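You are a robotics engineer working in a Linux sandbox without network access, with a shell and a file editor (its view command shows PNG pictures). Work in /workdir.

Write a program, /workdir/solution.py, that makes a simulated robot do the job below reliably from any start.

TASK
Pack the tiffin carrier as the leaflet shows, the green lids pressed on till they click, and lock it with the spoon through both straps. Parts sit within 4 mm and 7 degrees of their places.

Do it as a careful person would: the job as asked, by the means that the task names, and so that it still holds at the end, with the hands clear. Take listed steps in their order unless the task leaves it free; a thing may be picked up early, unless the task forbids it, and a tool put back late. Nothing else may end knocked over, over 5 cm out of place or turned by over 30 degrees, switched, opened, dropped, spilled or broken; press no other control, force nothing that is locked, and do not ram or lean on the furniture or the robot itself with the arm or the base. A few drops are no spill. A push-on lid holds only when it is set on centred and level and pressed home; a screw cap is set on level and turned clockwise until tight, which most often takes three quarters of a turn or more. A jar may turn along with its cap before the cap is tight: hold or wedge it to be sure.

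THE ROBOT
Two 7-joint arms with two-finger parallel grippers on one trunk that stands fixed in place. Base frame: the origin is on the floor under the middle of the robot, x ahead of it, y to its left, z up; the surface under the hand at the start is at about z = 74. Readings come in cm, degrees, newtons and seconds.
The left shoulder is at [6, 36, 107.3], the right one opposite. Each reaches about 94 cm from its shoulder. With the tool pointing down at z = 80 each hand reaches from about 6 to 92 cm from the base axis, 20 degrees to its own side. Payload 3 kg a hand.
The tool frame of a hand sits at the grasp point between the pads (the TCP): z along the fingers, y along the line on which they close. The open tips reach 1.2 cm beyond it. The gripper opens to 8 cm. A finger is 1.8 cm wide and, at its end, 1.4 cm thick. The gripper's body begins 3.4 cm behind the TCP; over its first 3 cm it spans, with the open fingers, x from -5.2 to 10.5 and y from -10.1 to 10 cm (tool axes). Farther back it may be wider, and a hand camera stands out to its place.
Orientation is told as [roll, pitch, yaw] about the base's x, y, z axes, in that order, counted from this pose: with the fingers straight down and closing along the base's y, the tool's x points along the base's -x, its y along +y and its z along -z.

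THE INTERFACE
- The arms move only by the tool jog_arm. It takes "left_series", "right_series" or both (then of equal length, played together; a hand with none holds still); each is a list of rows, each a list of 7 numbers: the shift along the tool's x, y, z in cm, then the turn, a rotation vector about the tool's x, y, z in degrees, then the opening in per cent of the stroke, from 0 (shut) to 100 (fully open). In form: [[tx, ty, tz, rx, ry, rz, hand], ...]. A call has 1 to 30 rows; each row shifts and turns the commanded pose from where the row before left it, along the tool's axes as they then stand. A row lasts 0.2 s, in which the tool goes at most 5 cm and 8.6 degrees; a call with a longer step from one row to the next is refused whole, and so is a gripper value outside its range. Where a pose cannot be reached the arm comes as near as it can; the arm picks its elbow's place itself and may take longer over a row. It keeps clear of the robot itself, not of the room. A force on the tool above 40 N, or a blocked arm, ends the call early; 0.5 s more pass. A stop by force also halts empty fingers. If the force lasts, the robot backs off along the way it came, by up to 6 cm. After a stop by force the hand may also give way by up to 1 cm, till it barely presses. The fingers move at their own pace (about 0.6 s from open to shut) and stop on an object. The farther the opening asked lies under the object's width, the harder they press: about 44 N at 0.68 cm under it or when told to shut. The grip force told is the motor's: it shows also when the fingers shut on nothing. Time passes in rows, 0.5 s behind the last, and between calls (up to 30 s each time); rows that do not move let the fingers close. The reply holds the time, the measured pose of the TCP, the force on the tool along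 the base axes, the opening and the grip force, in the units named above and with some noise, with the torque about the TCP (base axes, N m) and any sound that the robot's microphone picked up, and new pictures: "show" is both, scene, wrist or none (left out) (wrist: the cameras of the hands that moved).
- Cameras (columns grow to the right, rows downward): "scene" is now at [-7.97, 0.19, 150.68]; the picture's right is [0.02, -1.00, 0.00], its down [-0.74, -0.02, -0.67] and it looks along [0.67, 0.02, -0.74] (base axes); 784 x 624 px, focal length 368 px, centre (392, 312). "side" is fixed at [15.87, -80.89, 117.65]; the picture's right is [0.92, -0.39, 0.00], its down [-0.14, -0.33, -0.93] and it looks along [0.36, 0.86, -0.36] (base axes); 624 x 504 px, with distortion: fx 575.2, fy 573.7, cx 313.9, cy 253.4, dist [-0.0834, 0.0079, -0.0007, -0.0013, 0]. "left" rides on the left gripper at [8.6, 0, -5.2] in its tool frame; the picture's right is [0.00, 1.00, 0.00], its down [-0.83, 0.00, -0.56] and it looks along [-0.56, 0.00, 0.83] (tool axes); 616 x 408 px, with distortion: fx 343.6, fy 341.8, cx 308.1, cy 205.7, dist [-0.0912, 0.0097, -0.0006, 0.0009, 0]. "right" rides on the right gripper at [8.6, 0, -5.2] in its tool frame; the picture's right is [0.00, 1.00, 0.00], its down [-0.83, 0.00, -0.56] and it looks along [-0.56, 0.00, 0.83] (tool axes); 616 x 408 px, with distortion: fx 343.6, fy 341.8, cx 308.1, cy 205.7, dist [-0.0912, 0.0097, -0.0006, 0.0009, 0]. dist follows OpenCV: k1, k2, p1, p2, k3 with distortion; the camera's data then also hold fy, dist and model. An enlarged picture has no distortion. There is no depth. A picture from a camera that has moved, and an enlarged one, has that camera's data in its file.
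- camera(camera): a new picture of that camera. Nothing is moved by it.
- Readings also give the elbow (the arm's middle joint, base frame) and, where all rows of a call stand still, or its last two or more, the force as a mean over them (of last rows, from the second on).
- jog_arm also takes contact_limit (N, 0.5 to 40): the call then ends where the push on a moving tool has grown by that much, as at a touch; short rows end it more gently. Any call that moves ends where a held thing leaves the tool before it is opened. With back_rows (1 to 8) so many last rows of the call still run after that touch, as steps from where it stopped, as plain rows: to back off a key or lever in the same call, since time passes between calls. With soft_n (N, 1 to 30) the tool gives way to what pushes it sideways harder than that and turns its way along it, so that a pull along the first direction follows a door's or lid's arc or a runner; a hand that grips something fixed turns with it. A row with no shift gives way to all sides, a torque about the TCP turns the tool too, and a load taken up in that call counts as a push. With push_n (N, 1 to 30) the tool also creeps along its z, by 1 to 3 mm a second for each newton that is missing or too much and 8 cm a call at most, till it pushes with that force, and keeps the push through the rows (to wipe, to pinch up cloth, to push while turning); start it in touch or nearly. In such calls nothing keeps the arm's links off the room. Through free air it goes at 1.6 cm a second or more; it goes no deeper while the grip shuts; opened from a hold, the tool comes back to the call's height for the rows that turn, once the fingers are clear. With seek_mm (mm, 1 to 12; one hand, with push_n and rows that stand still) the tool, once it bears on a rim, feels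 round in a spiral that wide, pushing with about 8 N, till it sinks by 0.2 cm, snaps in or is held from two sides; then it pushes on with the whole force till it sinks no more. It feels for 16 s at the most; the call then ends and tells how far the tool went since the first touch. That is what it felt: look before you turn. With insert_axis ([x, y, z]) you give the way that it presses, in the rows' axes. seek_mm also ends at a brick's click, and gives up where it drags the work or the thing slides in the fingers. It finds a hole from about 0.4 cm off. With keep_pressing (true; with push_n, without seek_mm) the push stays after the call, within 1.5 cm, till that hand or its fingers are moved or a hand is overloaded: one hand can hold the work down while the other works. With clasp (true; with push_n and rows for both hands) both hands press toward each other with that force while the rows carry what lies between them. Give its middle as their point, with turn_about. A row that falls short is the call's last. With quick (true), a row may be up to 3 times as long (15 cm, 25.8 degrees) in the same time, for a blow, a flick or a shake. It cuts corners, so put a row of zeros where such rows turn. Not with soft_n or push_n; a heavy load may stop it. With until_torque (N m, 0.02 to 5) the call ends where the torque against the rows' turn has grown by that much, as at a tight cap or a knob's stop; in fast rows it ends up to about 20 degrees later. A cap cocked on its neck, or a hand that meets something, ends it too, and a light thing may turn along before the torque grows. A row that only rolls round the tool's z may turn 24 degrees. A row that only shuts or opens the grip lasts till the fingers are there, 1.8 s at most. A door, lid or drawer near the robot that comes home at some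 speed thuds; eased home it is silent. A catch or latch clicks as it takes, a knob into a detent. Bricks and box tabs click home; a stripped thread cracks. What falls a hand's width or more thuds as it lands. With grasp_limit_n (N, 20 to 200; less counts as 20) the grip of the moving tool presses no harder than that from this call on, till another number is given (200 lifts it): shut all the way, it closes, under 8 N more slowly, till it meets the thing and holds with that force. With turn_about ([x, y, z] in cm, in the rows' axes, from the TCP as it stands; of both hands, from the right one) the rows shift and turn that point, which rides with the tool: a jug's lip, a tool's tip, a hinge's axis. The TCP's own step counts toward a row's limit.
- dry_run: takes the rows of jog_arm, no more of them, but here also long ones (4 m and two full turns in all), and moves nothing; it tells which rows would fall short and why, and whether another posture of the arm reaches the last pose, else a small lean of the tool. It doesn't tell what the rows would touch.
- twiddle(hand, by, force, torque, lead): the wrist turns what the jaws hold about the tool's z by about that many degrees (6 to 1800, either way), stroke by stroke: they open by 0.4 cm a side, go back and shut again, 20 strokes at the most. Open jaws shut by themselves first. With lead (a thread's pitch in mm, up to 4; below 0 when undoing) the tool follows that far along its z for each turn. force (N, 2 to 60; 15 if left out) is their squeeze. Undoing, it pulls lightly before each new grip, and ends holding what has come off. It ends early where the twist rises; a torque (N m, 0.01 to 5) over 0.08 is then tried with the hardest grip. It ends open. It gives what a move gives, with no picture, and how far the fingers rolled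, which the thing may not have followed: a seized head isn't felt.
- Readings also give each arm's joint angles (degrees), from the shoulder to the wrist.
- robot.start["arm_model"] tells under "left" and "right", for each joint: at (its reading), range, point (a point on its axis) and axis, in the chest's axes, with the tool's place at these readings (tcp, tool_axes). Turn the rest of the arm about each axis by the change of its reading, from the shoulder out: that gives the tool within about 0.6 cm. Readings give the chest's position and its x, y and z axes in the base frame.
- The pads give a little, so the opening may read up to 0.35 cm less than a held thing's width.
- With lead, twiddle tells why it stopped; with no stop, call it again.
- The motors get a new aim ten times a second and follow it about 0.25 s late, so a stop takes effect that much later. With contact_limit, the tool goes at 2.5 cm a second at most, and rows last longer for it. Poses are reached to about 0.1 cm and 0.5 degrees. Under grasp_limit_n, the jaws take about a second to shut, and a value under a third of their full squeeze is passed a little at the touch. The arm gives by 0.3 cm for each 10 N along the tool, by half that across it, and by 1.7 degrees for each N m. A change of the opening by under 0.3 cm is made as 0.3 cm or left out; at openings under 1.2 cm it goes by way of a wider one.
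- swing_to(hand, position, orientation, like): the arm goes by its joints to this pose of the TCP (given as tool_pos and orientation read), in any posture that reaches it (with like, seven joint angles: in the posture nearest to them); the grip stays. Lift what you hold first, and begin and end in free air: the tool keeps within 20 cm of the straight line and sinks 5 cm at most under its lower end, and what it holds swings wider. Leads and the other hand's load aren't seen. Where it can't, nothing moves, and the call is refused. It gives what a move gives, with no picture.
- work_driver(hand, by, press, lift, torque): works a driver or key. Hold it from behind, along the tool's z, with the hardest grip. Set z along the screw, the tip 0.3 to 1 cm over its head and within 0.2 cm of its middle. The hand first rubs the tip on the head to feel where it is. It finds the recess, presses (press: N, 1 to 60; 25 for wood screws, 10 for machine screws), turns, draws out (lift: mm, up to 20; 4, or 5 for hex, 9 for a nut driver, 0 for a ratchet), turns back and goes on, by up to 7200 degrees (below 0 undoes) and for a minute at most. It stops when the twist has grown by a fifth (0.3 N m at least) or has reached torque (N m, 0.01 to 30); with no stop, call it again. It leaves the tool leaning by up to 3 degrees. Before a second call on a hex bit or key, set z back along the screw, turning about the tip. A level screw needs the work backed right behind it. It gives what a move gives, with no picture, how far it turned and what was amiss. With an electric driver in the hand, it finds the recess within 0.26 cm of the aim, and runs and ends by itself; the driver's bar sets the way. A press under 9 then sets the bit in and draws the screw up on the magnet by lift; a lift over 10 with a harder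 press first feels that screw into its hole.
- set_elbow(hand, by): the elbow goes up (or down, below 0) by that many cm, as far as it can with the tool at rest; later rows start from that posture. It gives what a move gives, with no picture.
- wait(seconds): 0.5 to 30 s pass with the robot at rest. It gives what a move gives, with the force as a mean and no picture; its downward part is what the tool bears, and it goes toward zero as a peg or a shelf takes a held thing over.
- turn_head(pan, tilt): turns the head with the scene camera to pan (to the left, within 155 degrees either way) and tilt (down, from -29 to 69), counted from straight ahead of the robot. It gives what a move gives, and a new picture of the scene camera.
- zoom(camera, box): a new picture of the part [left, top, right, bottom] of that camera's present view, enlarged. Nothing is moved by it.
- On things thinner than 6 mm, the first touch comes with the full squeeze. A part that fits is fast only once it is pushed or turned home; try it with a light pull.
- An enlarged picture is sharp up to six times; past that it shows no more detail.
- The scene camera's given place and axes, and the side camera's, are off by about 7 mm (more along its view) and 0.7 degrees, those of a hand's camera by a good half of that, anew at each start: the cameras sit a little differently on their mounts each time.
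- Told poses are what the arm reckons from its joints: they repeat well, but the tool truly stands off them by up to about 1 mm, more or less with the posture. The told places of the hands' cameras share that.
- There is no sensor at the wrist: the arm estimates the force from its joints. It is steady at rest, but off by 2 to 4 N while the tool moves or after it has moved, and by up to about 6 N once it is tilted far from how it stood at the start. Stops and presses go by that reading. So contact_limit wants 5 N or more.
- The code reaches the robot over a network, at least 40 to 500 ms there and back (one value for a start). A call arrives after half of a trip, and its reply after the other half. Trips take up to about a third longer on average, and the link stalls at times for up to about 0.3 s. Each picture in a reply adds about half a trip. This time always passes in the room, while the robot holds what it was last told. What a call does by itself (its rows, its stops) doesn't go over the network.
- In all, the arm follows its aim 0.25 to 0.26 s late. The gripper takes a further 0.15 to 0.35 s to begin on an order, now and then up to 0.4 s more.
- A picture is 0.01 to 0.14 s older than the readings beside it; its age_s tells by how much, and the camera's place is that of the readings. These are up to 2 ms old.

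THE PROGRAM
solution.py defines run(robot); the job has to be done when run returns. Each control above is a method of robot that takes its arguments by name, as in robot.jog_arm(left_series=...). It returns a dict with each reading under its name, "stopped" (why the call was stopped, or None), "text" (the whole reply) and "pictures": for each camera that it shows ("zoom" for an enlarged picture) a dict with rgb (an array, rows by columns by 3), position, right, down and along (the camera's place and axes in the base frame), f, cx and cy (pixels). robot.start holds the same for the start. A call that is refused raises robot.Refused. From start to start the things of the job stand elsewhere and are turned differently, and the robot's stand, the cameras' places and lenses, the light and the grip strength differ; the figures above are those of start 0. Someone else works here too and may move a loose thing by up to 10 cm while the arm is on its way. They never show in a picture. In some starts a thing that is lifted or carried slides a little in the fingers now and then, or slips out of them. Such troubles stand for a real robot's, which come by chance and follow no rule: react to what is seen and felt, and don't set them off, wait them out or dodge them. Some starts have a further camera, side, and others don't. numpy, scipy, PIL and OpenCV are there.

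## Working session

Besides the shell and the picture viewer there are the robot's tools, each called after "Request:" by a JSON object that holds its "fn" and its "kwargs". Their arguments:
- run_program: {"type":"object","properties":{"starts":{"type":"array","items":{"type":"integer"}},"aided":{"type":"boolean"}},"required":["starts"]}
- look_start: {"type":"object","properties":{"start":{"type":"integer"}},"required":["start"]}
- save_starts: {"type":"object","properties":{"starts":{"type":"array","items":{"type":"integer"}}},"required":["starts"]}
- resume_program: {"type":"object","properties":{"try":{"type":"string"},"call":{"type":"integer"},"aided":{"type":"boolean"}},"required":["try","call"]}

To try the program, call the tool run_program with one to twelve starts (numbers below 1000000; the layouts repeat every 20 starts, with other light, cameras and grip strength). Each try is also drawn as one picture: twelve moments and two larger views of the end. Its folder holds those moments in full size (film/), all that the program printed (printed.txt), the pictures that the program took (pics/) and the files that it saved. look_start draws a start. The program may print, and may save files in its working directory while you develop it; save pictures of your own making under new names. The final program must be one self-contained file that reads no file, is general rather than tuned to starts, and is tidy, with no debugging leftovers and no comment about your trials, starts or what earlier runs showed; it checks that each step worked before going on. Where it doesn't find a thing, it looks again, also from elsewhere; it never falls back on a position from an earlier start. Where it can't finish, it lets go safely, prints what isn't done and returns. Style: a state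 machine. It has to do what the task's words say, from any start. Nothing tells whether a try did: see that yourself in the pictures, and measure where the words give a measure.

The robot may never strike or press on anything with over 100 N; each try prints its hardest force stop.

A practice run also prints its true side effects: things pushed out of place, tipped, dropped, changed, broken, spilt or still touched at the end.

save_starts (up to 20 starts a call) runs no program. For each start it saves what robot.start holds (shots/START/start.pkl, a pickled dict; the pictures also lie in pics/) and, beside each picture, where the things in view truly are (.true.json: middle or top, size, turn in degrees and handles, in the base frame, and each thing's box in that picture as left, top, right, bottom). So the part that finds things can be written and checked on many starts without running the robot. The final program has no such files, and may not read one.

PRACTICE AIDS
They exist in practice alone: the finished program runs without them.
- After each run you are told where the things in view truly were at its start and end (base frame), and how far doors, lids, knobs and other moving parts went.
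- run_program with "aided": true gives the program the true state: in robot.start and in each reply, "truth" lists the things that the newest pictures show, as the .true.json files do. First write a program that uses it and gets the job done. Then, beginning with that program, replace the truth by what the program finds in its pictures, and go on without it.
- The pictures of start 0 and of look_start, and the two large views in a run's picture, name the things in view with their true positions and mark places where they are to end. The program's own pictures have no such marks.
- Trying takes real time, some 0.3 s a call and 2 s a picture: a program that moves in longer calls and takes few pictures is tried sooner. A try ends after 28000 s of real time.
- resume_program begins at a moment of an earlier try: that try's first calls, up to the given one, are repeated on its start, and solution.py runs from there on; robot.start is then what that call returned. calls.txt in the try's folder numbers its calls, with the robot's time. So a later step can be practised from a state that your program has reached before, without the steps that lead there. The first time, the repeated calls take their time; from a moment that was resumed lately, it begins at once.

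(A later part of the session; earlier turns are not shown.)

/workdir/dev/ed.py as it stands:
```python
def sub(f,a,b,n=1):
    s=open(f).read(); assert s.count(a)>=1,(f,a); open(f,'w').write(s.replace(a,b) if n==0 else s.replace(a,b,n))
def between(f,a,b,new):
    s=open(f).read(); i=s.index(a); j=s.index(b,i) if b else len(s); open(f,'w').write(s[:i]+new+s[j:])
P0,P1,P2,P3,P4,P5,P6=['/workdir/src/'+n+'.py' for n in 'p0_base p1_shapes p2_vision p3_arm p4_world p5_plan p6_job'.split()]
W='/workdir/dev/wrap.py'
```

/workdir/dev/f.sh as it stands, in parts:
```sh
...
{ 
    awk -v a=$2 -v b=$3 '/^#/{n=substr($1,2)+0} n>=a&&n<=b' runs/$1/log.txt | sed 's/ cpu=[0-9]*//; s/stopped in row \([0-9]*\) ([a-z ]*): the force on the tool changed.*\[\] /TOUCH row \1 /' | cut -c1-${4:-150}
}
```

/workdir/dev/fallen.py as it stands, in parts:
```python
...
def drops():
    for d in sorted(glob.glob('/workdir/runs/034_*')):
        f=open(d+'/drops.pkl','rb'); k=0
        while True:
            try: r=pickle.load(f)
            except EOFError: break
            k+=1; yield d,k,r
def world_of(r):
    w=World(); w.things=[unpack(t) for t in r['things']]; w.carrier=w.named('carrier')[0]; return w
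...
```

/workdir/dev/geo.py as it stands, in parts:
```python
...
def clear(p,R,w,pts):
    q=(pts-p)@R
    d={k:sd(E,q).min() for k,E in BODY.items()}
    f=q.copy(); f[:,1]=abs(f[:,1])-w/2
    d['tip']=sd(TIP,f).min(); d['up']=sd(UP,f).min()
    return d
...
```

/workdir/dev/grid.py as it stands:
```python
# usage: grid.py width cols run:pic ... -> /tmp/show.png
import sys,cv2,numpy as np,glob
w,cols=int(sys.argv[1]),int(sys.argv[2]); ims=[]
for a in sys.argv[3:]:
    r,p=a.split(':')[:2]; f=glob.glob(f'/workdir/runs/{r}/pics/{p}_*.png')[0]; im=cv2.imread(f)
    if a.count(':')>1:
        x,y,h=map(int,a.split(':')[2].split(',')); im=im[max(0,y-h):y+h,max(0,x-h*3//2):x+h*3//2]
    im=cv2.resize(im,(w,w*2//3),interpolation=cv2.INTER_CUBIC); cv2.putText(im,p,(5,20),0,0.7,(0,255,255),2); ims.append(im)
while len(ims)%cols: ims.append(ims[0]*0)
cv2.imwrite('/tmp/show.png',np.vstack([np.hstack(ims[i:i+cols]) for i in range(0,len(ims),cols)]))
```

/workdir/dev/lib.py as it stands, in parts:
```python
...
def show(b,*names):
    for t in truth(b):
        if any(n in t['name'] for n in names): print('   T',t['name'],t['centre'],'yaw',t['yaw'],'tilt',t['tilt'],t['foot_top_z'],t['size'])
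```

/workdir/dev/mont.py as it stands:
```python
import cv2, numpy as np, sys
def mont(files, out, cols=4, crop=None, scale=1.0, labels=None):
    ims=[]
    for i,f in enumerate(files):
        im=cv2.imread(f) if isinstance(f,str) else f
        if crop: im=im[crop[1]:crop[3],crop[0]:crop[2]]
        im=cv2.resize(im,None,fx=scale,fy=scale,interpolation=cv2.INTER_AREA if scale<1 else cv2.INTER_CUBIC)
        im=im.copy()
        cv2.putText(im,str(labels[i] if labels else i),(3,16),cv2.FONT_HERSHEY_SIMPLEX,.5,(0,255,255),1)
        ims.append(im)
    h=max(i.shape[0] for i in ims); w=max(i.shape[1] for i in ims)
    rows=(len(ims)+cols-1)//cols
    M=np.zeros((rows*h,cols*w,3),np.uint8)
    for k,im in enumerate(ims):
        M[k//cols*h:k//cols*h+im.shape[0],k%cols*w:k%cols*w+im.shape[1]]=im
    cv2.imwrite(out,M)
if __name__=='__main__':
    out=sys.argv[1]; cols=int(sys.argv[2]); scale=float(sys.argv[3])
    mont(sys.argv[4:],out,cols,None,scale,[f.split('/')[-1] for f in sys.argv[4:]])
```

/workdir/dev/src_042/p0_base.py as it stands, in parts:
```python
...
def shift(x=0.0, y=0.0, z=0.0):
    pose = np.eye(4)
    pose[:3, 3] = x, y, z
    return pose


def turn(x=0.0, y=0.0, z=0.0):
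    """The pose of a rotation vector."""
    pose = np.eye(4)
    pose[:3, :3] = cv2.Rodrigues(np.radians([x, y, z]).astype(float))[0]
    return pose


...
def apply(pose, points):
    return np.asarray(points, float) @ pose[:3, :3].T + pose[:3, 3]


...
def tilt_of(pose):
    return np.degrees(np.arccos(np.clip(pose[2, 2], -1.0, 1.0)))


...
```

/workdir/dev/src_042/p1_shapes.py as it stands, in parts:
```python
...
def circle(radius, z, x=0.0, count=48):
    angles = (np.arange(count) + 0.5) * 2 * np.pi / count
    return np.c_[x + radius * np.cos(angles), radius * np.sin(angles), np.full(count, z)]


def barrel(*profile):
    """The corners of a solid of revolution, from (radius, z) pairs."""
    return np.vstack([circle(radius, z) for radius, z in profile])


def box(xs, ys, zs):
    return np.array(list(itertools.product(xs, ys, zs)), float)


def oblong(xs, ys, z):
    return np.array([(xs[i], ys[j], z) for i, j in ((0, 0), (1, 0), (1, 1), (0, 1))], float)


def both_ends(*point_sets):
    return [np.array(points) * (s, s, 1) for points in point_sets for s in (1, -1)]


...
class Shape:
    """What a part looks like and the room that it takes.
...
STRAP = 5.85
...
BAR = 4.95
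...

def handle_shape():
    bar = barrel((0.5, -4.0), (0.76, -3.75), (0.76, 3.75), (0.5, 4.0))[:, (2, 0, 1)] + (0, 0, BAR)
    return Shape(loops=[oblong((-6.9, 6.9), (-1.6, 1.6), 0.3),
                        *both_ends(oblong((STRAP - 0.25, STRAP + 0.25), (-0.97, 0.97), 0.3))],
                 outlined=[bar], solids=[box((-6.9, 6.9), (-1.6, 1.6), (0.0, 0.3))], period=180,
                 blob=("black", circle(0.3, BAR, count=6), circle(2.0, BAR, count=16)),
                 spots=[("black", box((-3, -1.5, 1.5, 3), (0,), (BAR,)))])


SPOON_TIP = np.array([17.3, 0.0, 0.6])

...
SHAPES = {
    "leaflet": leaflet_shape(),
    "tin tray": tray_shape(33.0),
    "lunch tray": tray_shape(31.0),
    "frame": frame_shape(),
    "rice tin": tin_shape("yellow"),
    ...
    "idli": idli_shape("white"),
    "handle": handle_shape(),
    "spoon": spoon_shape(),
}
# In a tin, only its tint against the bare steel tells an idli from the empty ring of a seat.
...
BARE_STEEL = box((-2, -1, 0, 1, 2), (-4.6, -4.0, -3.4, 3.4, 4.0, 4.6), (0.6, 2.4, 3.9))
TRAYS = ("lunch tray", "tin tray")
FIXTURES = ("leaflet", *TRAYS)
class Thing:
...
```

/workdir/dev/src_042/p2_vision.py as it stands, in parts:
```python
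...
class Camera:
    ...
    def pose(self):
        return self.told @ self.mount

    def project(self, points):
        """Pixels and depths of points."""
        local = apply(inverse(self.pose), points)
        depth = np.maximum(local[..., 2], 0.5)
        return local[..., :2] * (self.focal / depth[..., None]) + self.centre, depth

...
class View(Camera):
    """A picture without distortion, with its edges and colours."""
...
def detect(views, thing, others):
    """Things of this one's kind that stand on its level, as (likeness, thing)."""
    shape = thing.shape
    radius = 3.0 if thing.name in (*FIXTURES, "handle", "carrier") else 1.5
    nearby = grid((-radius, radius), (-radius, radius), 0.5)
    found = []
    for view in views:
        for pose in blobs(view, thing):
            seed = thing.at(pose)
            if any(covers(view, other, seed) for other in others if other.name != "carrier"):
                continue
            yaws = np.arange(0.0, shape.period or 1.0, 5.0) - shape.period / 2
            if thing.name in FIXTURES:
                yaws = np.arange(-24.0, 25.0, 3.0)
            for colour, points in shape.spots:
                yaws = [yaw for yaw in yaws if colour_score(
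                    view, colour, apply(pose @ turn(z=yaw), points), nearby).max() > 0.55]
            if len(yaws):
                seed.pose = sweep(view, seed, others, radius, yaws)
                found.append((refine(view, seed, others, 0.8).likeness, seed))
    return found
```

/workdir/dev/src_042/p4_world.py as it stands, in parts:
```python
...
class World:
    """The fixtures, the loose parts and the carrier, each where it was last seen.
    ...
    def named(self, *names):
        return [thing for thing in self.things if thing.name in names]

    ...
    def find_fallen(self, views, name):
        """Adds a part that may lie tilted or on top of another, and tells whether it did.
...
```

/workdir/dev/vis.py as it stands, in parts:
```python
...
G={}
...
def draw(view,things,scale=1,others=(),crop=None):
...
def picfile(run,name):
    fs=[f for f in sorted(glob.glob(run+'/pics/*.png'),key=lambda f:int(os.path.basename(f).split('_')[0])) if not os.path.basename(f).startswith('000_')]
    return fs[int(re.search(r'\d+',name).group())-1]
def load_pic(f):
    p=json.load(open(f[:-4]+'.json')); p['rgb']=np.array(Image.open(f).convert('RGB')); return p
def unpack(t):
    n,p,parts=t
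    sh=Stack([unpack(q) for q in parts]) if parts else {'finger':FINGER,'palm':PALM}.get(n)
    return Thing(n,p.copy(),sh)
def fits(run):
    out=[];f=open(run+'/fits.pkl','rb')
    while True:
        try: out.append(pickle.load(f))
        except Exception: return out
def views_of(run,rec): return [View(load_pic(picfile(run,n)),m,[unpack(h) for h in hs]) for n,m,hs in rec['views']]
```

```bash
cd /workdir; for d in runs/0{3,4}*; do if [ -f $d/log.txt ] && ! grep -q "drop " $d/printed.txt && grep -q slipped $d/printed.txt; then echo "== $(basename $d)"; grep -B4 "RECOVER" $d/log.txt | grep -E "^#|left the tool" | sed 's/ cpu=[0-9]*//; s/stopped in row//; s/(.*left the tool.*\] F/ LEFT F/' | cut -c1-130 | tr '\n' '|'; echo; fi; done
```

```text
== 031_start83
#66 t=119 LIFT rice tin|#67 t=121 CARRY rice tin|     #68 jog_arm  3  LEFT F [-2.0, 2.8, -0.2] [31.25, 2.56, 92.71]|#68 t=122 RECOVER rice tin|
== 033_start108
#110 t=236 CARRY inner plate|     #112 jog_arm  8  LEFT F [0.0, -0.7, 0.5] [57.77, -17.54, 102.97]|#112 t=241 RECOVER inner plate|
== 033_start110
#103 t=216 LIFT inner plate|#104 t=218 CARRY inner plate|     #105 jog_arm  4  LEFT F [-1.3, -0.2, -0.8] [51.87, -36.99, 92.59]|#105 t=220 RECOVER inner plate|
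== 036_start108
#56 t=132 LIFT rice tin|     #57 jog_arm  6  LEFT F [-1.9, 0.7, 1.1] [46.9, 14.0, 82.87]|#57 t=134 RECOVER rice tin|
== 036_start118
#126 t=281 LIFT empty tin|#127 t=283 CARRY empty tin|     #128 jog_arm  5  LEFT F [0.8, 0.9, -0.1] [62.12, 8.78, 99.15]|#128 t=285 RECOVER empty tin|#368 t=776 LIFT empty tin|     #369 jog_arm  8  LEFT F [0.5, -0.5, -1.1] [57.24, 25.13, 83.19]|#369 t=779 RECOVER empty tin|#579 t=1200 LIFT spoon|#580 t=1203 CARRY spoon|     #581 jog_arm  6  LEFT F [-0.5, 1.1, 0.1] [48.31, -43.52, 99.25]|#581 t=1205 RECOVER spoon|
== 036_start119
#192 t=366 LIFT chutney pot|     #193 jog_arm  7  LEFT F [2.8, 0.3, -0.8] [64.04, -26.63, 80.67]|#193 t=368 RECOVER chutney pot|
== 037_start108
#468 t=962 LIFT tiffin lid|#469 t=964 CARRY tiffin lid|     #470 jog_arm  9  LEFT F [-1.2, 0.3, 0.8] [69.0, 28.11, 103.03]|#470 t=967 RECOVER tiffin lid|
== 041_start148
#56 t=104 LIFT rice tin|     #57 jog_arm  8  LEFT F [0.8, 0.3, -0.5] [46.95, 13.87, 83.32]|#57 t=106 RECOVER rice tin|
== 042_start157
#288 t=563 ALIGN green lid|     #290 jog_arm  6  LEFT F [-2.5, -1.1, -1.4] [51.1, -11.66, 95.5]|#290 t=567 RECOVER green lid|
== 042_start158
#509 t=883 LIFT handle|#510 t=885 CARRY handle|     #511 jog_arm  4  LEFT F [-0.7, -1.0, 2.0] [70.73, -28.89, 94.37]|#511 t=887 RECOVER handle|
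== 042_start162
#347 t=644 LIFT empty tin|#348 t=646 CARRY empty tin|     #349 jog_arm  7  LEFT F [0.1, -1.5, -0.5] [52.4, 32.04, 103.07]|#349 t=648 RECOVER empty tin|
== 042_start166
#121 t=244 LIFT empty tin|#122 t=246 CARRY empty tin|     #123 jog_arm  5  LEFT F [-0.1, -0.3, 0.1] [47.53, 9.51, 98.4]|#123 t=248 RECOVER empty tin|
```

```bash
cd /workdir; cat dev/pp.py; python3 dev/pp.py 600 2 042_start158:96 042_start158:97 042_start158:108 042_start157:59; grep -n "p9[3-9]\|p10[0-9]" runs/042_start158/log.txt | cut -c1-170 | head -40
```

```text
# usage: pp.py width cols run:pNN ... (program picture numbers as in log.txt) -> /tmp/show.png
import sys,glob,os,subprocess
args=[]
for a in sys.argv[3:]:
    r,p,*rest=a.split(':')
    fs=[f for f in sorted(glob.glob(f'/workdir/runs/{r}/pics/*.png'),key=lambda f:int(os.path.basename(f).split('_')[0])) if not os.path.basename(f).startswith('000_')]
    args.append(':'.join([r,os.path.basename(fs[int(p)-1]).split('_')[0],*rest]))
subprocess.run(['python3','/workdir/dev/grid.py',*sys.argv[1:3],*args],check=True)
345:   loc p93l carrier L0.58 q0.58 n509 d [-0.02,0.02,0.0] -0.3  
346:   free ['p92l', 'p93l'] tiffin lid L0.58 d [-0.04,-0.0,-0.04] [-0.3,-0.2,0.0] 
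350:   loc p94r handle L0.81 q0.81 n184 d [-0.09,-0.02,0.0] -0.1  
351:   loc p94r carrier L0.64 q0.64 n548 d [0.06,0.04,-0.02] -0.5  
352:   loc p95r handle L0.81 q0.81 n365 d [0.02,-0.01,-0.0] 0.1  
363:   fallen ['p96r', 'p97r'] handle [0.38,0.35,0.21] False
364:   find p96r handle [0.34,0.26,0.21,0.15]
365:   find p99S handle [0.22,0.19,0.18,0.18]
366:   fallen ['p102r', 'p103r'] handle [0.17,0.17,0.16] False
367:   find p102r handle [0.2,0.19,0.15,0.13]
368:   fallen ['p104r', 'p105r'] handle [0.25,0.18,0.16] False
369:   find p104r handle [0.11,0.09,0.06,0.05]
370:   fallen ['p106r', 'p107r'] handle [0.25,0.13,0.13] False
371:   find p106r handle [0.24,0.22,0.11,0.07]
372:   fallen ['p108r', 'p109r'] handle [0.32,0.23,0.22] False
373:   find p108r handle [80.8,-14.0]  [0.59,0.32,0.16,0.1]
```

View /tmp/show.png

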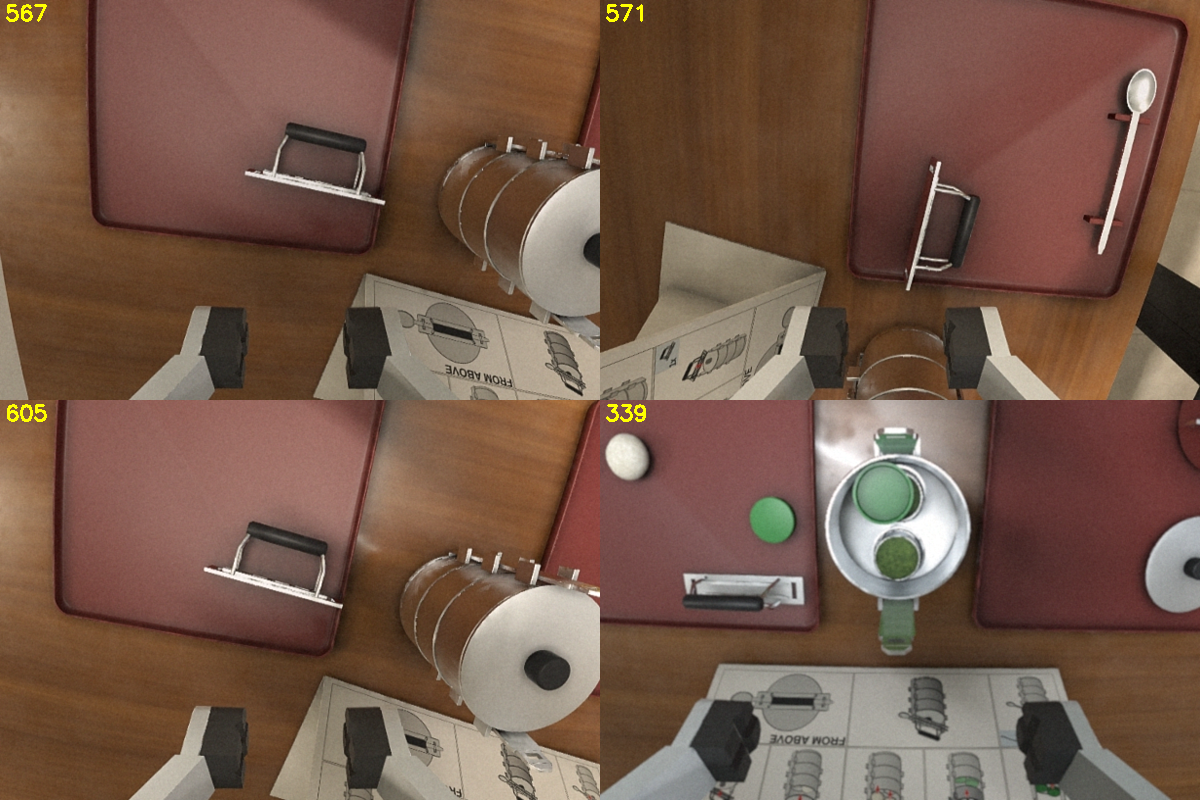

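```bash
cd /workdir; cat dev/vis.py; cat dev/fallen.py | head -40; sed -n 355,363p runs/042_start158/log.txt | cut -c1-200; cat dev/grid.py
```

```text
import pickle,glob,time,sys
import numpy as np, cv2
G={}
for f in sorted(glob.glob('/workdir/src/p*.py')): exec(compile(open(f).read(),f,'exec'),G)
globals().update({k:v for k,v in G.items() if not k.startswith('__')})
NAMES={'tin tray':'tin tray','lunch tray':'lunch tray','tiffin leaflet':'leaflet','tiffin carrier frame':'frame','rice tin':'rice tin','small inner plate':'inner plate','empty tiffin tin':'empty tin','tiffin lid':'tiffin lid','tiffin handle':'handle','long locking spoon':'spoon','chutney pot':'chutney pot','small white idli':'idli','green pot lid':'green lid'}
def true_things(TT):
    out=[]
    for t in TT or []:
        if t['name'] not in NAMES: continue
        n=NAMES[t['name']]; z=t['foot_top_z'][0]
        p=upright((*t['centre'][:2],z),t['yaw'])
        if n=='spoon': p=p@shift(7.6,0,0)@turn(z=180)
        th=Thing(n,p); th.tilt=t['tilt']; out.append(th)
    return out
def draw(view,things,scale=1,others=(),crop=None):
    im=np.uint8(np.clip(view.rgb*200,0,255))[:,:,::-1].copy()
    im=cv2.resize(im,None,fx=scale,fy=scale,interpolation=cv2.INTER_CUBIC); allp=[]
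    for t in things:
        m=Match(view,t,[o for o in [*things,*others] if o is not t],3)
        if not m.count: continue
        px=view.project(m.points)[0]; w=m.pull(np.zeros(m.count),1.2)[1]; allp.append(px)
        for p,k in zip(px,w):
            cv2.circle(im,tuple(np.int32(((p+.5)*scale-.5)*16)),14 if scale<2 else 20,(255,80,0) if k>.5 else (0,0,255),-1,cv2.LINE_AA,4)
        cv2.putText(im,'%.2f'%m.quality,tuple(np.int32(px.mean(0)*scale)),0,.5,(0,255,255),1)
    if crop and allp:
        p=np.vstack(allp)*scale; a=np.maximum(p.min(0)-crop,0).astype(int); b=(p.max(0)+crop).astype(int); im=im[a[1]:b[1],a[0]:b[0]]
    return im
sys.path.insert(0,'/workdir/dev')
from mont import mont
def shots(run): return pickle.load(open(run+'/shots.pkl','rb'))
RUNS=sorted(f[:-10] for f in glob.glob('/workdir/runs/01[23]_*/shots.pkl'))
import json,re,os
from PIL import Image
def picfile(run,name):
    fs=[f for f in sorted(glob.glob(run+'/pics/*.png'),key=lambda f:int(os.path.basename(f).split('_')[0])) if not os.path.basename(f).startswith('000_')]
    return fs[int(re.search(r'\d+',name).group())-1]
def load_pic(f):
    p=json.load(open(f[:-4]+'.json')); p['rgb']=np.array(Image.open(f).convert('RGB')); return p
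def unpack(t):
    n,p,parts=t
    sh=Stack([unpack(q) for q in parts]) if parts else {'finger':FINGER,'palm':PALM}.get(n)
    return Thing(n,p.copy(),sh)
def fits(run):
    out=[];f=open(run+'/fits.pkl','rb')
    while True:
        try: out.append(pickle.load(f))
        except Exception: return out
def views_of(run,rec): return [View(load_pic(picfile(run,n)),m,[unpack(h) for h in hs]) for n,m,hs in rec['views']]
# offline test of find_fallen on the drop data; usage: fallen.py part(0/1) [all]
import sys; sys.path.insert(0,'/workdir/dev')
from vis import *
cv2.setNumThreads(1)
def drops():
    for d in sorted(glob.glob('/workdir/runs/034_*')):
        f=open(d+'/drops.pkl','rb'); k=0
        while True:
            try: r=pickle.load(f)
            except EOFError: break
            k+=1; yield d,k,r
def world_of(r):
    w=World(); w.things=[unpack(t) for t in r['things']]; w.carrier=w.named('carrier')[0]; return w
ff=G['fit_free']; log=[]
def spy(*a):
    s,p=ff(*a); log.append((s,p)); return s,p
G['fit_free']=spy
if __name__=='__main__':
  for i,(d,k,r) in enumerate(drops()):
    t=r['mine']
    if i%2!=int(sys.argv[1]) or not t or len(r['views'])<2: continue
    if len(sys.argv)<3 and t['tilt']==0 and t['foot_top_z'][0]<75: continue
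    w=world_of(r); views=views_of(d,r)[:2]; log.clear(); t0=time.process_time(); ok=w.find_fallen(views,r['name']); th=w.things[-1]
    print(d.split('start')[1],k,r['name'],'true %d°/%.1f'%(t['tilt'],t['centre'][2]),'->',('err%s tilt %.0f'%((th.middle-t['centre']).round(2),tilt_of(th.pose))) if ok else 'NONE',np.round(sorted([s for s,_ in log])[::-1][:3],2),'%.0fs'%(time.process_time()-t0),flush=True)
   grip 0.0 1.5 34.1 F [-0.1, -0.6, 2.2]
#509 t=883 cpu=90 LIFT handle
#510 t=885 cpu=90 CARRY handle
     #511 jog_arm stopped in row 4 (right hand): the held thing left the tool; the commanded pose is now the [] F [-0.7, -1.0, 2.0] [70.73, -28.89, 94.37]
#511 t=887 cpu=91 RECOVER handle
   grip 3.0 2.99 0.1 F [-0.5, -1.2, 2.1]
#513 t=891 cpu=91 CHOOSE handle
#513 t=891 cpu=91 SEARCH handle
   fallen ['p96r', 'p97r'] handle [0.38,0.35,0.21] False
# usage: grid.py width cols run:pic ... -> /tmp/show.png
import sys,cv2,numpy as np,glob
w,cols=int(sys.argv[1]),int(sys.argv[2]); ims=[]
for a in sys.argv[3:]:
    r,p=a.split(':')[:2]; f=glob.glob(f'/workdir/runs/{r}/pics/{p}_*.png')[0]; im=cv2.imread(f)
    if a.count(':')>1:
        x,y,h=map(int,a.split(':')[2].split(',')); im=im[max(0,y-h):y+h,max(0,x-h*3//2):x+h*3//2]
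    im=cv2.resize(im,(w,w*2//3),interpolation=cv2.INTER_CUBIC); cv2.putText(im,p,(5,20),0,0.7,(0,255,255),2); ims.append(im)
while len(ims)%cols: ims.append(ims[0]*0)
cv2.imwrite('/tmp/show.png',np.vstack([np.hstack(ims[i:i+cols]) for i in range(0,len(ims),cols)]))
```

```bash
cd /workdir; cat > /tmp/t.py <<'E'
import sys; sys.path.insert(0,'/workdir/dev')
from fallen import *
ims=[]
for d,k,r in drops():
    t=r['mine']
    if t and t['tilt']>60:
        print(d,k,r['name'],t,[v[0] for v in r['views']])
        for v in views_of(d,r)[:3]:
            px=v.project(np.array(t['centre'],float))[0].astype(int); h=45 if r['name']=='chutney pot' else 100
            im=np.uint8(np.clip(v.rgb*200,0,255))[:,:,::-1]; im=cv2.copyMakeBorder(im,200,200,200,200,0)[px[1]+200-h:px[1]+200+h,px[0]+200-h:px[0]+200+h]
            ims.append(cv2.resize(im,(240,240),interpolation=cv2.INTER_CUBIC))
while len(ims)%6: ims.append(ims[0]*0)
cv2.imwrite('/tmp/show.png',np.vstack([np.hstack(ims[i:i+6]) for i in range(0,len(ims),6)]))
E
python3 /tmp/t.py
```

```text
/workdir/runs/034_start0 1 spoon {'name': 'long locking spoon', 'centre': [54.3, -6.8, 75.3], 'size': [19.5, 3.1, 0.8], 'yaw': -47.0, 'tilt': 172, 'foot_top_z': [73.8, 76.9]} ['p19r', 'p20r', 'p21r']
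/workdir/runs/034_start3 4 handle {'name': 'tiffin handle', 'centre': [61.5, -39.3, 76.2], 'size': [13.8, 3.2, 5.8], 'yaw': -113.0, 'tilt': 118, 'foot_top_z': [72.6, 79.8]} ['p34r', 'p35r', 'p36r']
/workdir/runs/034_start9 2 chutney pot {'name': 'chutney pot', 'centre': [53.4, -17.5, 76.4], 'size': [4.0, 4.0, 2.6], 'yaw': -100.0, 'tilt': 90, 'foot_top_z': [73.6, 79.1]} ['p24r', 'p25r', 'p26r']
/workdir/runs/034_start9 3 inner plate {'name': 'small inner plate', 'centre': [58.5, -17.5, 76.5], 'size': [9.9, 9.9, 1.6], 'yaw': -80.0, 'tilt': 161, 'foot_top_z': [74.1, 78.9]} ['p29r', 'p30r', 'p31r']
/workdir/runs/034_start9 5 chutney pot {'name': 'chutney pot', 'centre': [53.4, -17.5, 76.4], 'size': [4.0, 4.0, 2.6], 'yaw': -97.0, 'tilt': 90, 'foot_top_z': [74.0, 78.7]} ['p41r', 'p42r', 'p43r']
```

View /tmp/show.png

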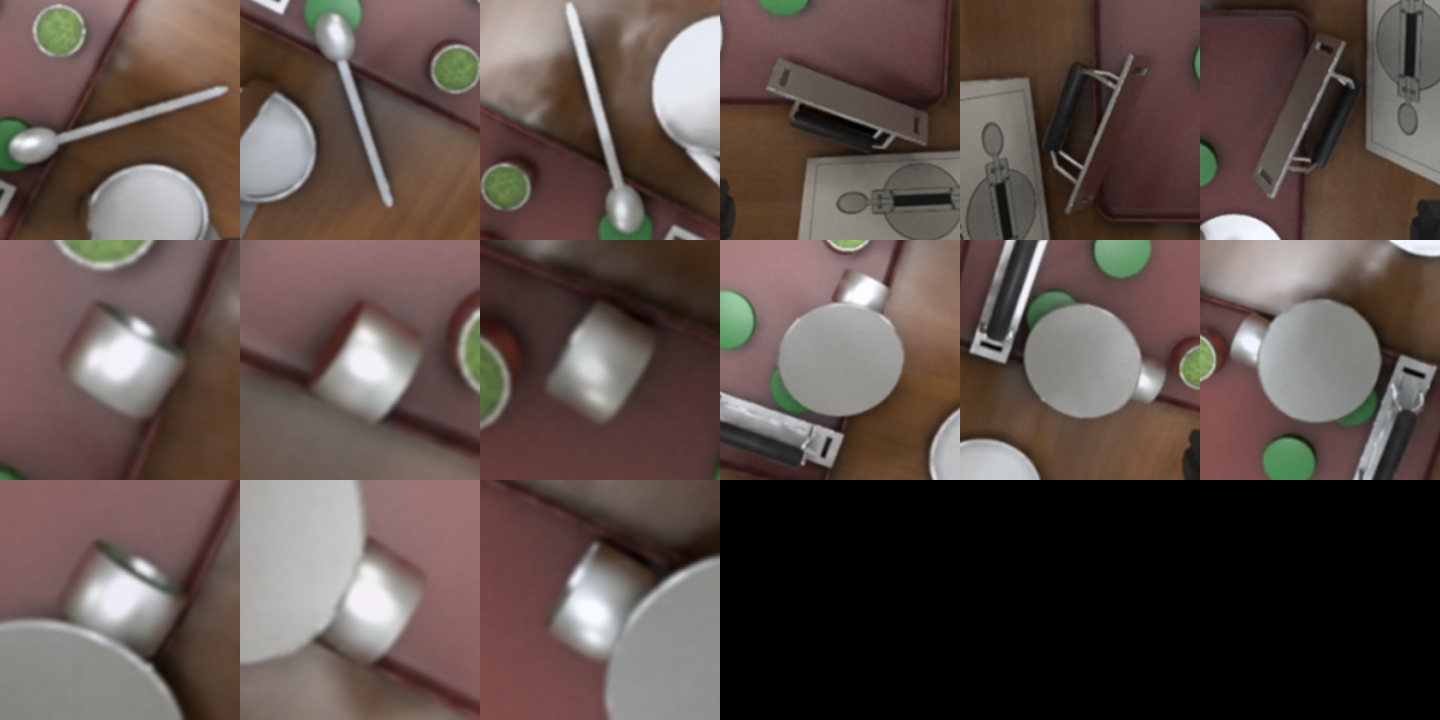

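```bash
cd /workdir; cat > /tmp/e.py <<'E'
from ed import *
between(P1,'def handle_shape():','SPOON_TIP =','''def handle_shape(lie=np.eye(4), period=180):
    bar = barrel((0.5, -4.0), (0.76, -3.75), (0.76, 3.75), (0.5, 4.0))[:, (2, 0, 1)] + (0, 0, BAR)
    loops = [oblong((-6.9, 6.9), (-1.6, 1.6), 0.3),
             *both_ends(oblong((STRAP - 0.25, STRAP + 0.25), (-0.97, 0.97), 0.3))]
    height = apply(lie, (0, 0, BAR))[2]
    return Shape(loops=[apply(lie, loop) for loop in loops], outlined=[apply(lie, bar)],
                 solids=[apply(lie, box((-6.9, 6.9), (-1.6, 1.6), (0.0, 0.3)))], period=period,
                 blob=("black", circle(0.3, height, count=6), circle(2.0, height, count=16)),
                 spots=[("black", box((-3, -1.5, 1.5, 3), (0,), (height,)))])


# The handle's pose, from the spot under its bar, if it lies on its side.
ON_SIDE = shift(z=0.76) @ turn(x=100.0) @ shift(z=-BAR)
''')
sub(P1,'''    "handle": handle_shape(),
''','''    "handle": handle_shape(),
    "toppled handle": handle_shape(ON_SIDE, 360),
''')
sub(P1,'''TRAYS = ("lunch''','''TOPPLED = {"handle": "toppled handle"}
TRAYS = ("lunch''')
sub(P2,'''(*FIXTURES, "handle", "carrier")''','''(*FIXTURES, "handle", "toppled handle", "carrier")''')
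E
PYTHONPATH=dev python3 /tmp/e.py
cat > /tmp/t.py <<'E'
import sys; sys.path.insert(0,'/workdir/dev')
from fallen import *
ims=[]
def test(w,views,truth=None):
    log.clear(); t0=time.process_time(); ok=w.find_fallen(views,'toppled handle'); th=w.things[-1]
    print(ok,np.round(sorted([s for s,_ in log])[::-1][:4],2),th.pose[:3,3].round(2),tilt_of(th.pose@ON_SIDE).round(1),apply(th.pose@ON_SIDE,(0,0,2.9)).round(2),truth,'%.0fs'%(time.process_time()-t0))
    if not ok: th=Thing('toppled handle',max(log,key=lambda x:x[0])[1])
    for v in views: ims.append(cv2.resize(draw(v,[th],3,crop=40),(400,400)))
for d,k,r in drops():
    t=r['mine']
    if t and t['tilt']==118: test(world_of(r),views_of(d,r)[:2],t['centre'])
run='/workdir/runs/042_start158'
rec=[r for r in fits(run) if r['views'][0][0]=='p95r'][0]
w=World(); w.things=[unpack(t) for t in rec['others']]; w.carrier=w.named('carrier')[0]
for a,b in ((96,97),(108,109)):
    test(w,[View(load_pic(picfile(run,'p%d'%n)),rec['views'][0][1]) for n in (a,b)]); w.things=[t for t in w.things if t.name!='toppled handle']
cv2.imwrite('/tmp/show.png',np.vstack([np.hstack(ims[i:i+3]) for i in range(0,len(ims),3)]))
E
python3 /tmp/t.py
```

```text
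False [0.48 0.39 0.39 0.38] [ 45.8  -38.83  74.4 ] 100.0 [ 45.8  -36.81  75.52] [61.5, -39.3, 76.2] 5s
False [0.58 0.57 0.54 0.54] [ 48.28 -43.31  75.3 ] 100.0 [ 46.27 -43.3   76.42] None 7s
False [0.54 0.54 0.54 0.54] [ 48.28 -43.31  75.3 ] 100.0 [ 46.27 -43.3   76.42] None 6s
```

View /tmp/show.png

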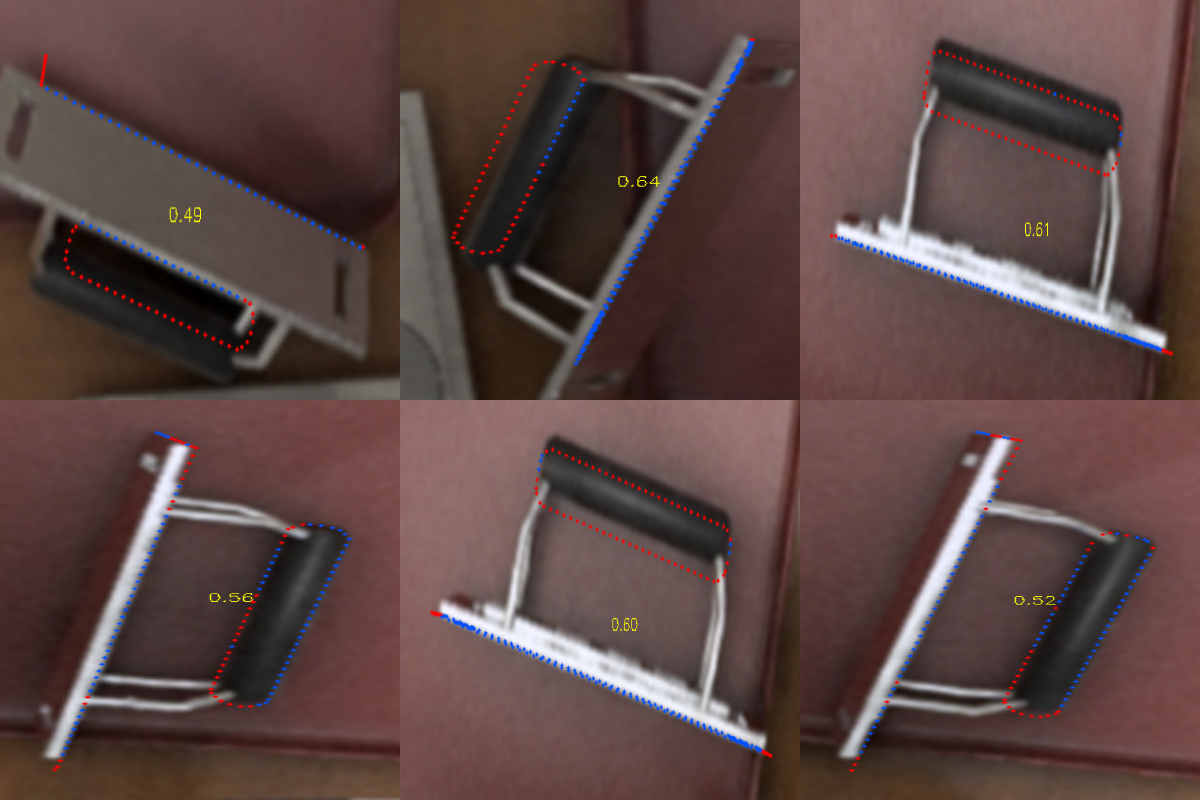

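```bash
cd /workdir; cat > /tmp/t2.py <<'E'
import sys; sys.path.insert(0,'/workdir/dev')
from fallen import *
bar = barrel((0.5, -4.0), (0.76, -3.75), (0.76, 3.75), (0.5, 4.0))[:, (2, 0, 1)] + (0, 0, BAR)
sh=Shape(outlined=[apply(ON_SIDE,bar),apply(ON_SIDE,box((-6.9, 6.9), (-1.6, 1.6), (0.0, 0.3)))],period=360,blob=SHAPES['toppled handle'].blob,spots=SHAPES['toppled handle'].spots)
G['SHAPES']['toppled handle']=sh
ims=[]
WIRE=np.array([(4.3,0.8,0.3),(4.3,0.8,3.2),(3.85,0.2,4.95)])
def test(w,views,truth=None):
    log.clear(); t0=time.process_time(); ok=w.find_fallen(views,'toppled handle'); th=w.things[-1]
    if not ok: th=Thing('toppled handle',max(log,key=lambda x:x[0])[1],sh)
    print(ok,np.round(sorted([s for s,_ in log])[::-1][:4],2),th.pose[:3,3].round(2),tilt_of(th.pose@ON_SIDE).round(1),apply(th.pose@ON_SIDE,(0,0,2.9)).round(2),truth,'%.0fs'%(time.process_time()-t0))
    for v in views:
        im=draw(v,[th],5)
        for sx,sy in itertools.product((1,-1),(1,-1)):
            for p in v.project(apply(th.pose@ON_SIDE,WIRE*(sx,sy,1)))[0]: cv2.circle(im,tuple(np.int32((p+.5)*5)),4,(0,255,0),-1)
        c=np.int32(v.project(th.middle)[0]*5); im=cv2.copyMakeBorder(im,400,400,400,400,0)[c[1]:c[1]+800,c[0]:c[0]+800]
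        ims.append(cv2.resize(im,(500,500),interpolation=cv2.INTER_AREA))
for d,k,r in drops():
    t=r['mine']
    if t and t['tilt']==118: test(world_of(r),views_of(d,r)[:3],t['centre'])
run='/workdir/runs/042_start158'
rec=[r for r in fits(run) if r['views'][0][0]=='p95r'][0]
w=World(); w.things=[unpack(t) for t in rec['others']]; w.carrier=w.named('carrier')[0]
test(w,[View(load_pic(picfile(run,'p%d'%n)),rec['views'][0][1]) for n in (96,97,109)])
cv2.imwrite('/tmp/show.png',np.vstack([np.hstack(ims[i:i+3]) for i in range(0,len(ims),3)]))
E
python3 /tmp/t2.py
```

```text
False [0.57 0.39 0.37 0.35] [ 62.66 -40.06  74.48] 119.3 [ 61.34 -39.26  76.19] [61.5, -39.3, 76.2] 7s
False [0.55 0.55 0.55 0.55] [ 63.51 -26.92  74.65] 89.2 [ 65.69 -27.15  75.37] None 9s
```

View /tmp/show.png

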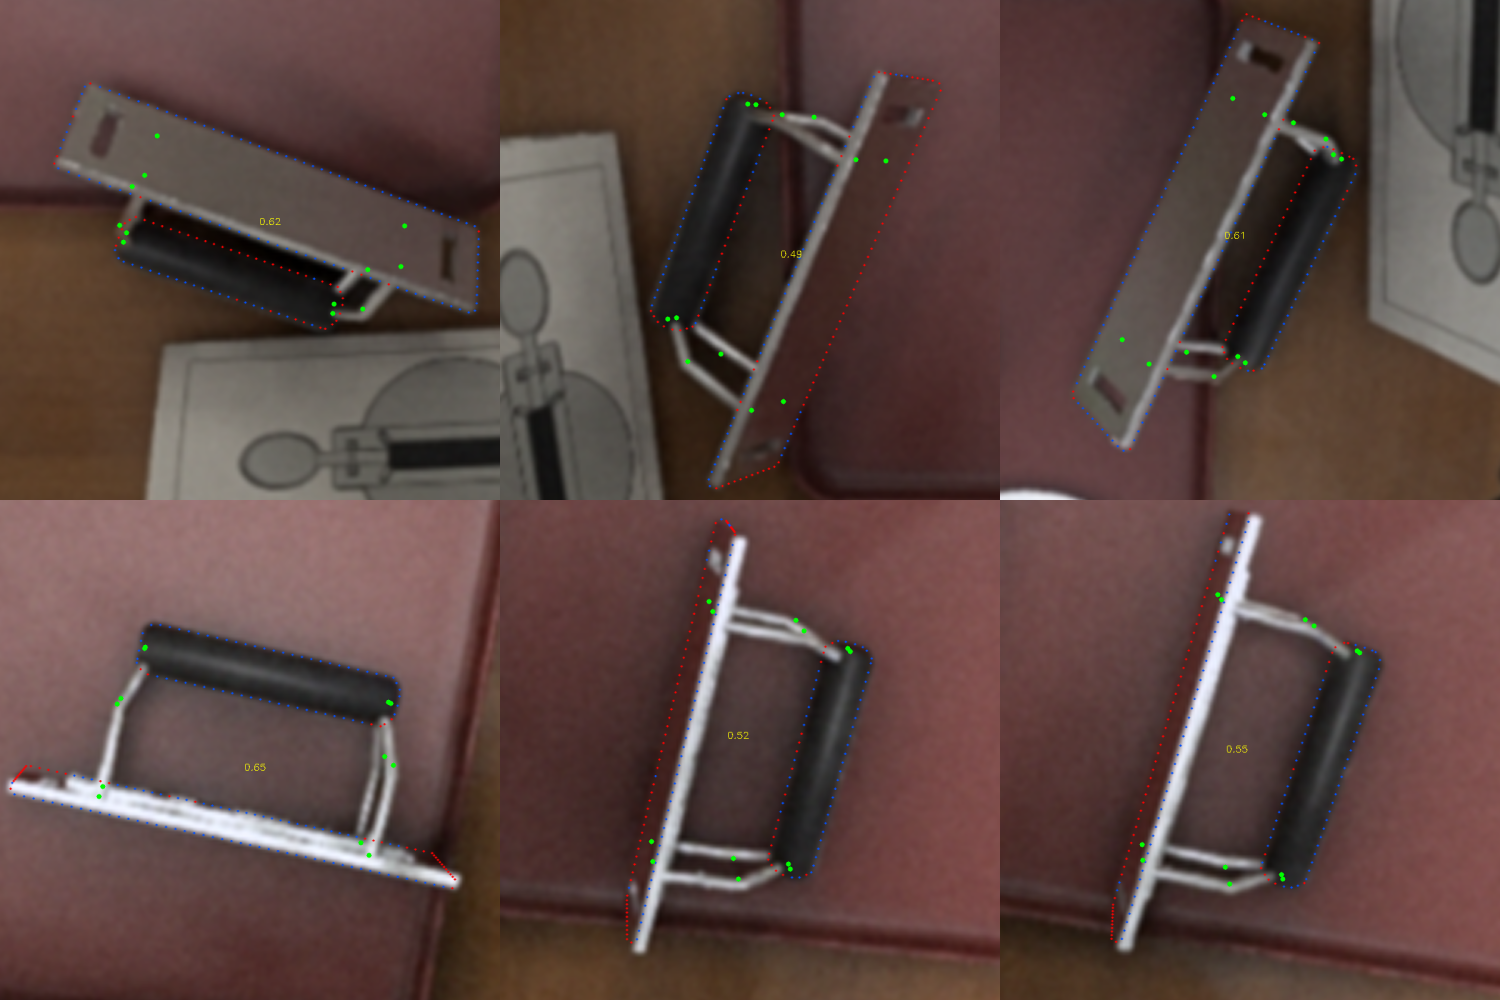

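```bash
cd /workdir; cp dev/src_042/p1_shapes.py src/p1_shapes.py; cat > /tmp/e.py <<'E'
from ed import *
between(P1,'def handle_shape():','SPOON_TIP =','''HANDLE_BAR = barrel((0.5, -4), (0.76, -3.75), (0.76, 3.75), (0.5, 4))[:, (2, 0, 1)] + (0, 0, BAR)
HANDLE_FOOT = box((-6.9, 6.9), (-1.6, 1.6), (0.0, 0.3))
# The handle's pose, from the spot under its bar, if it lies on its side.
ON_SIDE = shift(z=0.76) @ turn(x=100.0) @ shift(z=-BAR)


def bar_colours(height):
    return dict(blob=("black", circle(0.3, height, count=6), circle(2.0, height, count=16)),
                spots=[("black", box((-3, -1.5, 1.5, 3), (0,), (height,)))])


def handle_shape():
    return Shape(loops=[oblong((-6.9, 6.9), (-1.6, 1.6), 0.3),
                        *both_ends(oblong((STRAP - 0.25, STRAP + 0.25), (-0.97, 0.97), 0.3))],
                 outlined=[HANDLE_BAR], solids=[HANDLE_FOOT], period=180, **bar_colours(BAR))


def toppled_handle_shape():
    wires = both_ends(*(box((4.17, 4.43), (y - 0.13, y + 0.13), (0.5, 3.1)) for y in (-1.2, 1.2)))
    rim = oblong((-6.9, 6.9), (0.0, 0.3), 1.6)[:, (0, 2, 1)]
    return Shape(loops=[apply(ON_SIDE, rim)], solids=[apply(ON_SIDE, HANDLE_FOOT)], period=360,
                 outlined=[apply(ON_SIDE, corners) for corners in (HANDLE_BAR, *wires)],
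                 **bar_colours(0.76))


''')
sub(P1,'''    "handle": handle_shape(),
''','''    "handle": handle_shape(),
    "toppled handle": toppled_handle_shape(),
''')
sub(P1,'''TRAYS = ("lunch''','''TOPPLED = {"handle": "toppled handle"}
TRAYS = ("lunch''')
E
PYTHONPATH=dev python3 /tmp/e.py
sed -i "/^G\['SHAPES'\]/d; s/^sh=.*/sh=SHAPES['toppled handle']/; s/^WIRE=.*/WIRE=np.array([(3.7,0.3,4.5)])/; s/\[:3\],t\['centre'\]/[:2],t['centre']/; s/for n in (96,97,109)\])/for n in (96,97)]); w.things=w.things[:-1]; test(w,[View(load_pic(picfile(run,'p%d'%n)),rec['views'][0][1]) for n in (108,109)])/; s/(500,500)/(400,400)/" /tmp/t2.py; python3 /tmp/t2.py
```

```text
True [0.61 0.44 0.39 0.38] [ 62.63 -40.13  74.51] 118.3 [ 61.31 -39.26  76.19] [61.5, -39.3, 76.2] 6s
True [0.65 0.65 0.64 0.64] [ 63.58 -26.92  74.74] 95.4 [ 65.67 -27.12  75.69] None 6s
False [0.59 0.59 0.59 0.59] [ 63.54 -26.97  74.67] 94.8 [ 65.64 -27.18  75.6 ] None 8s
```

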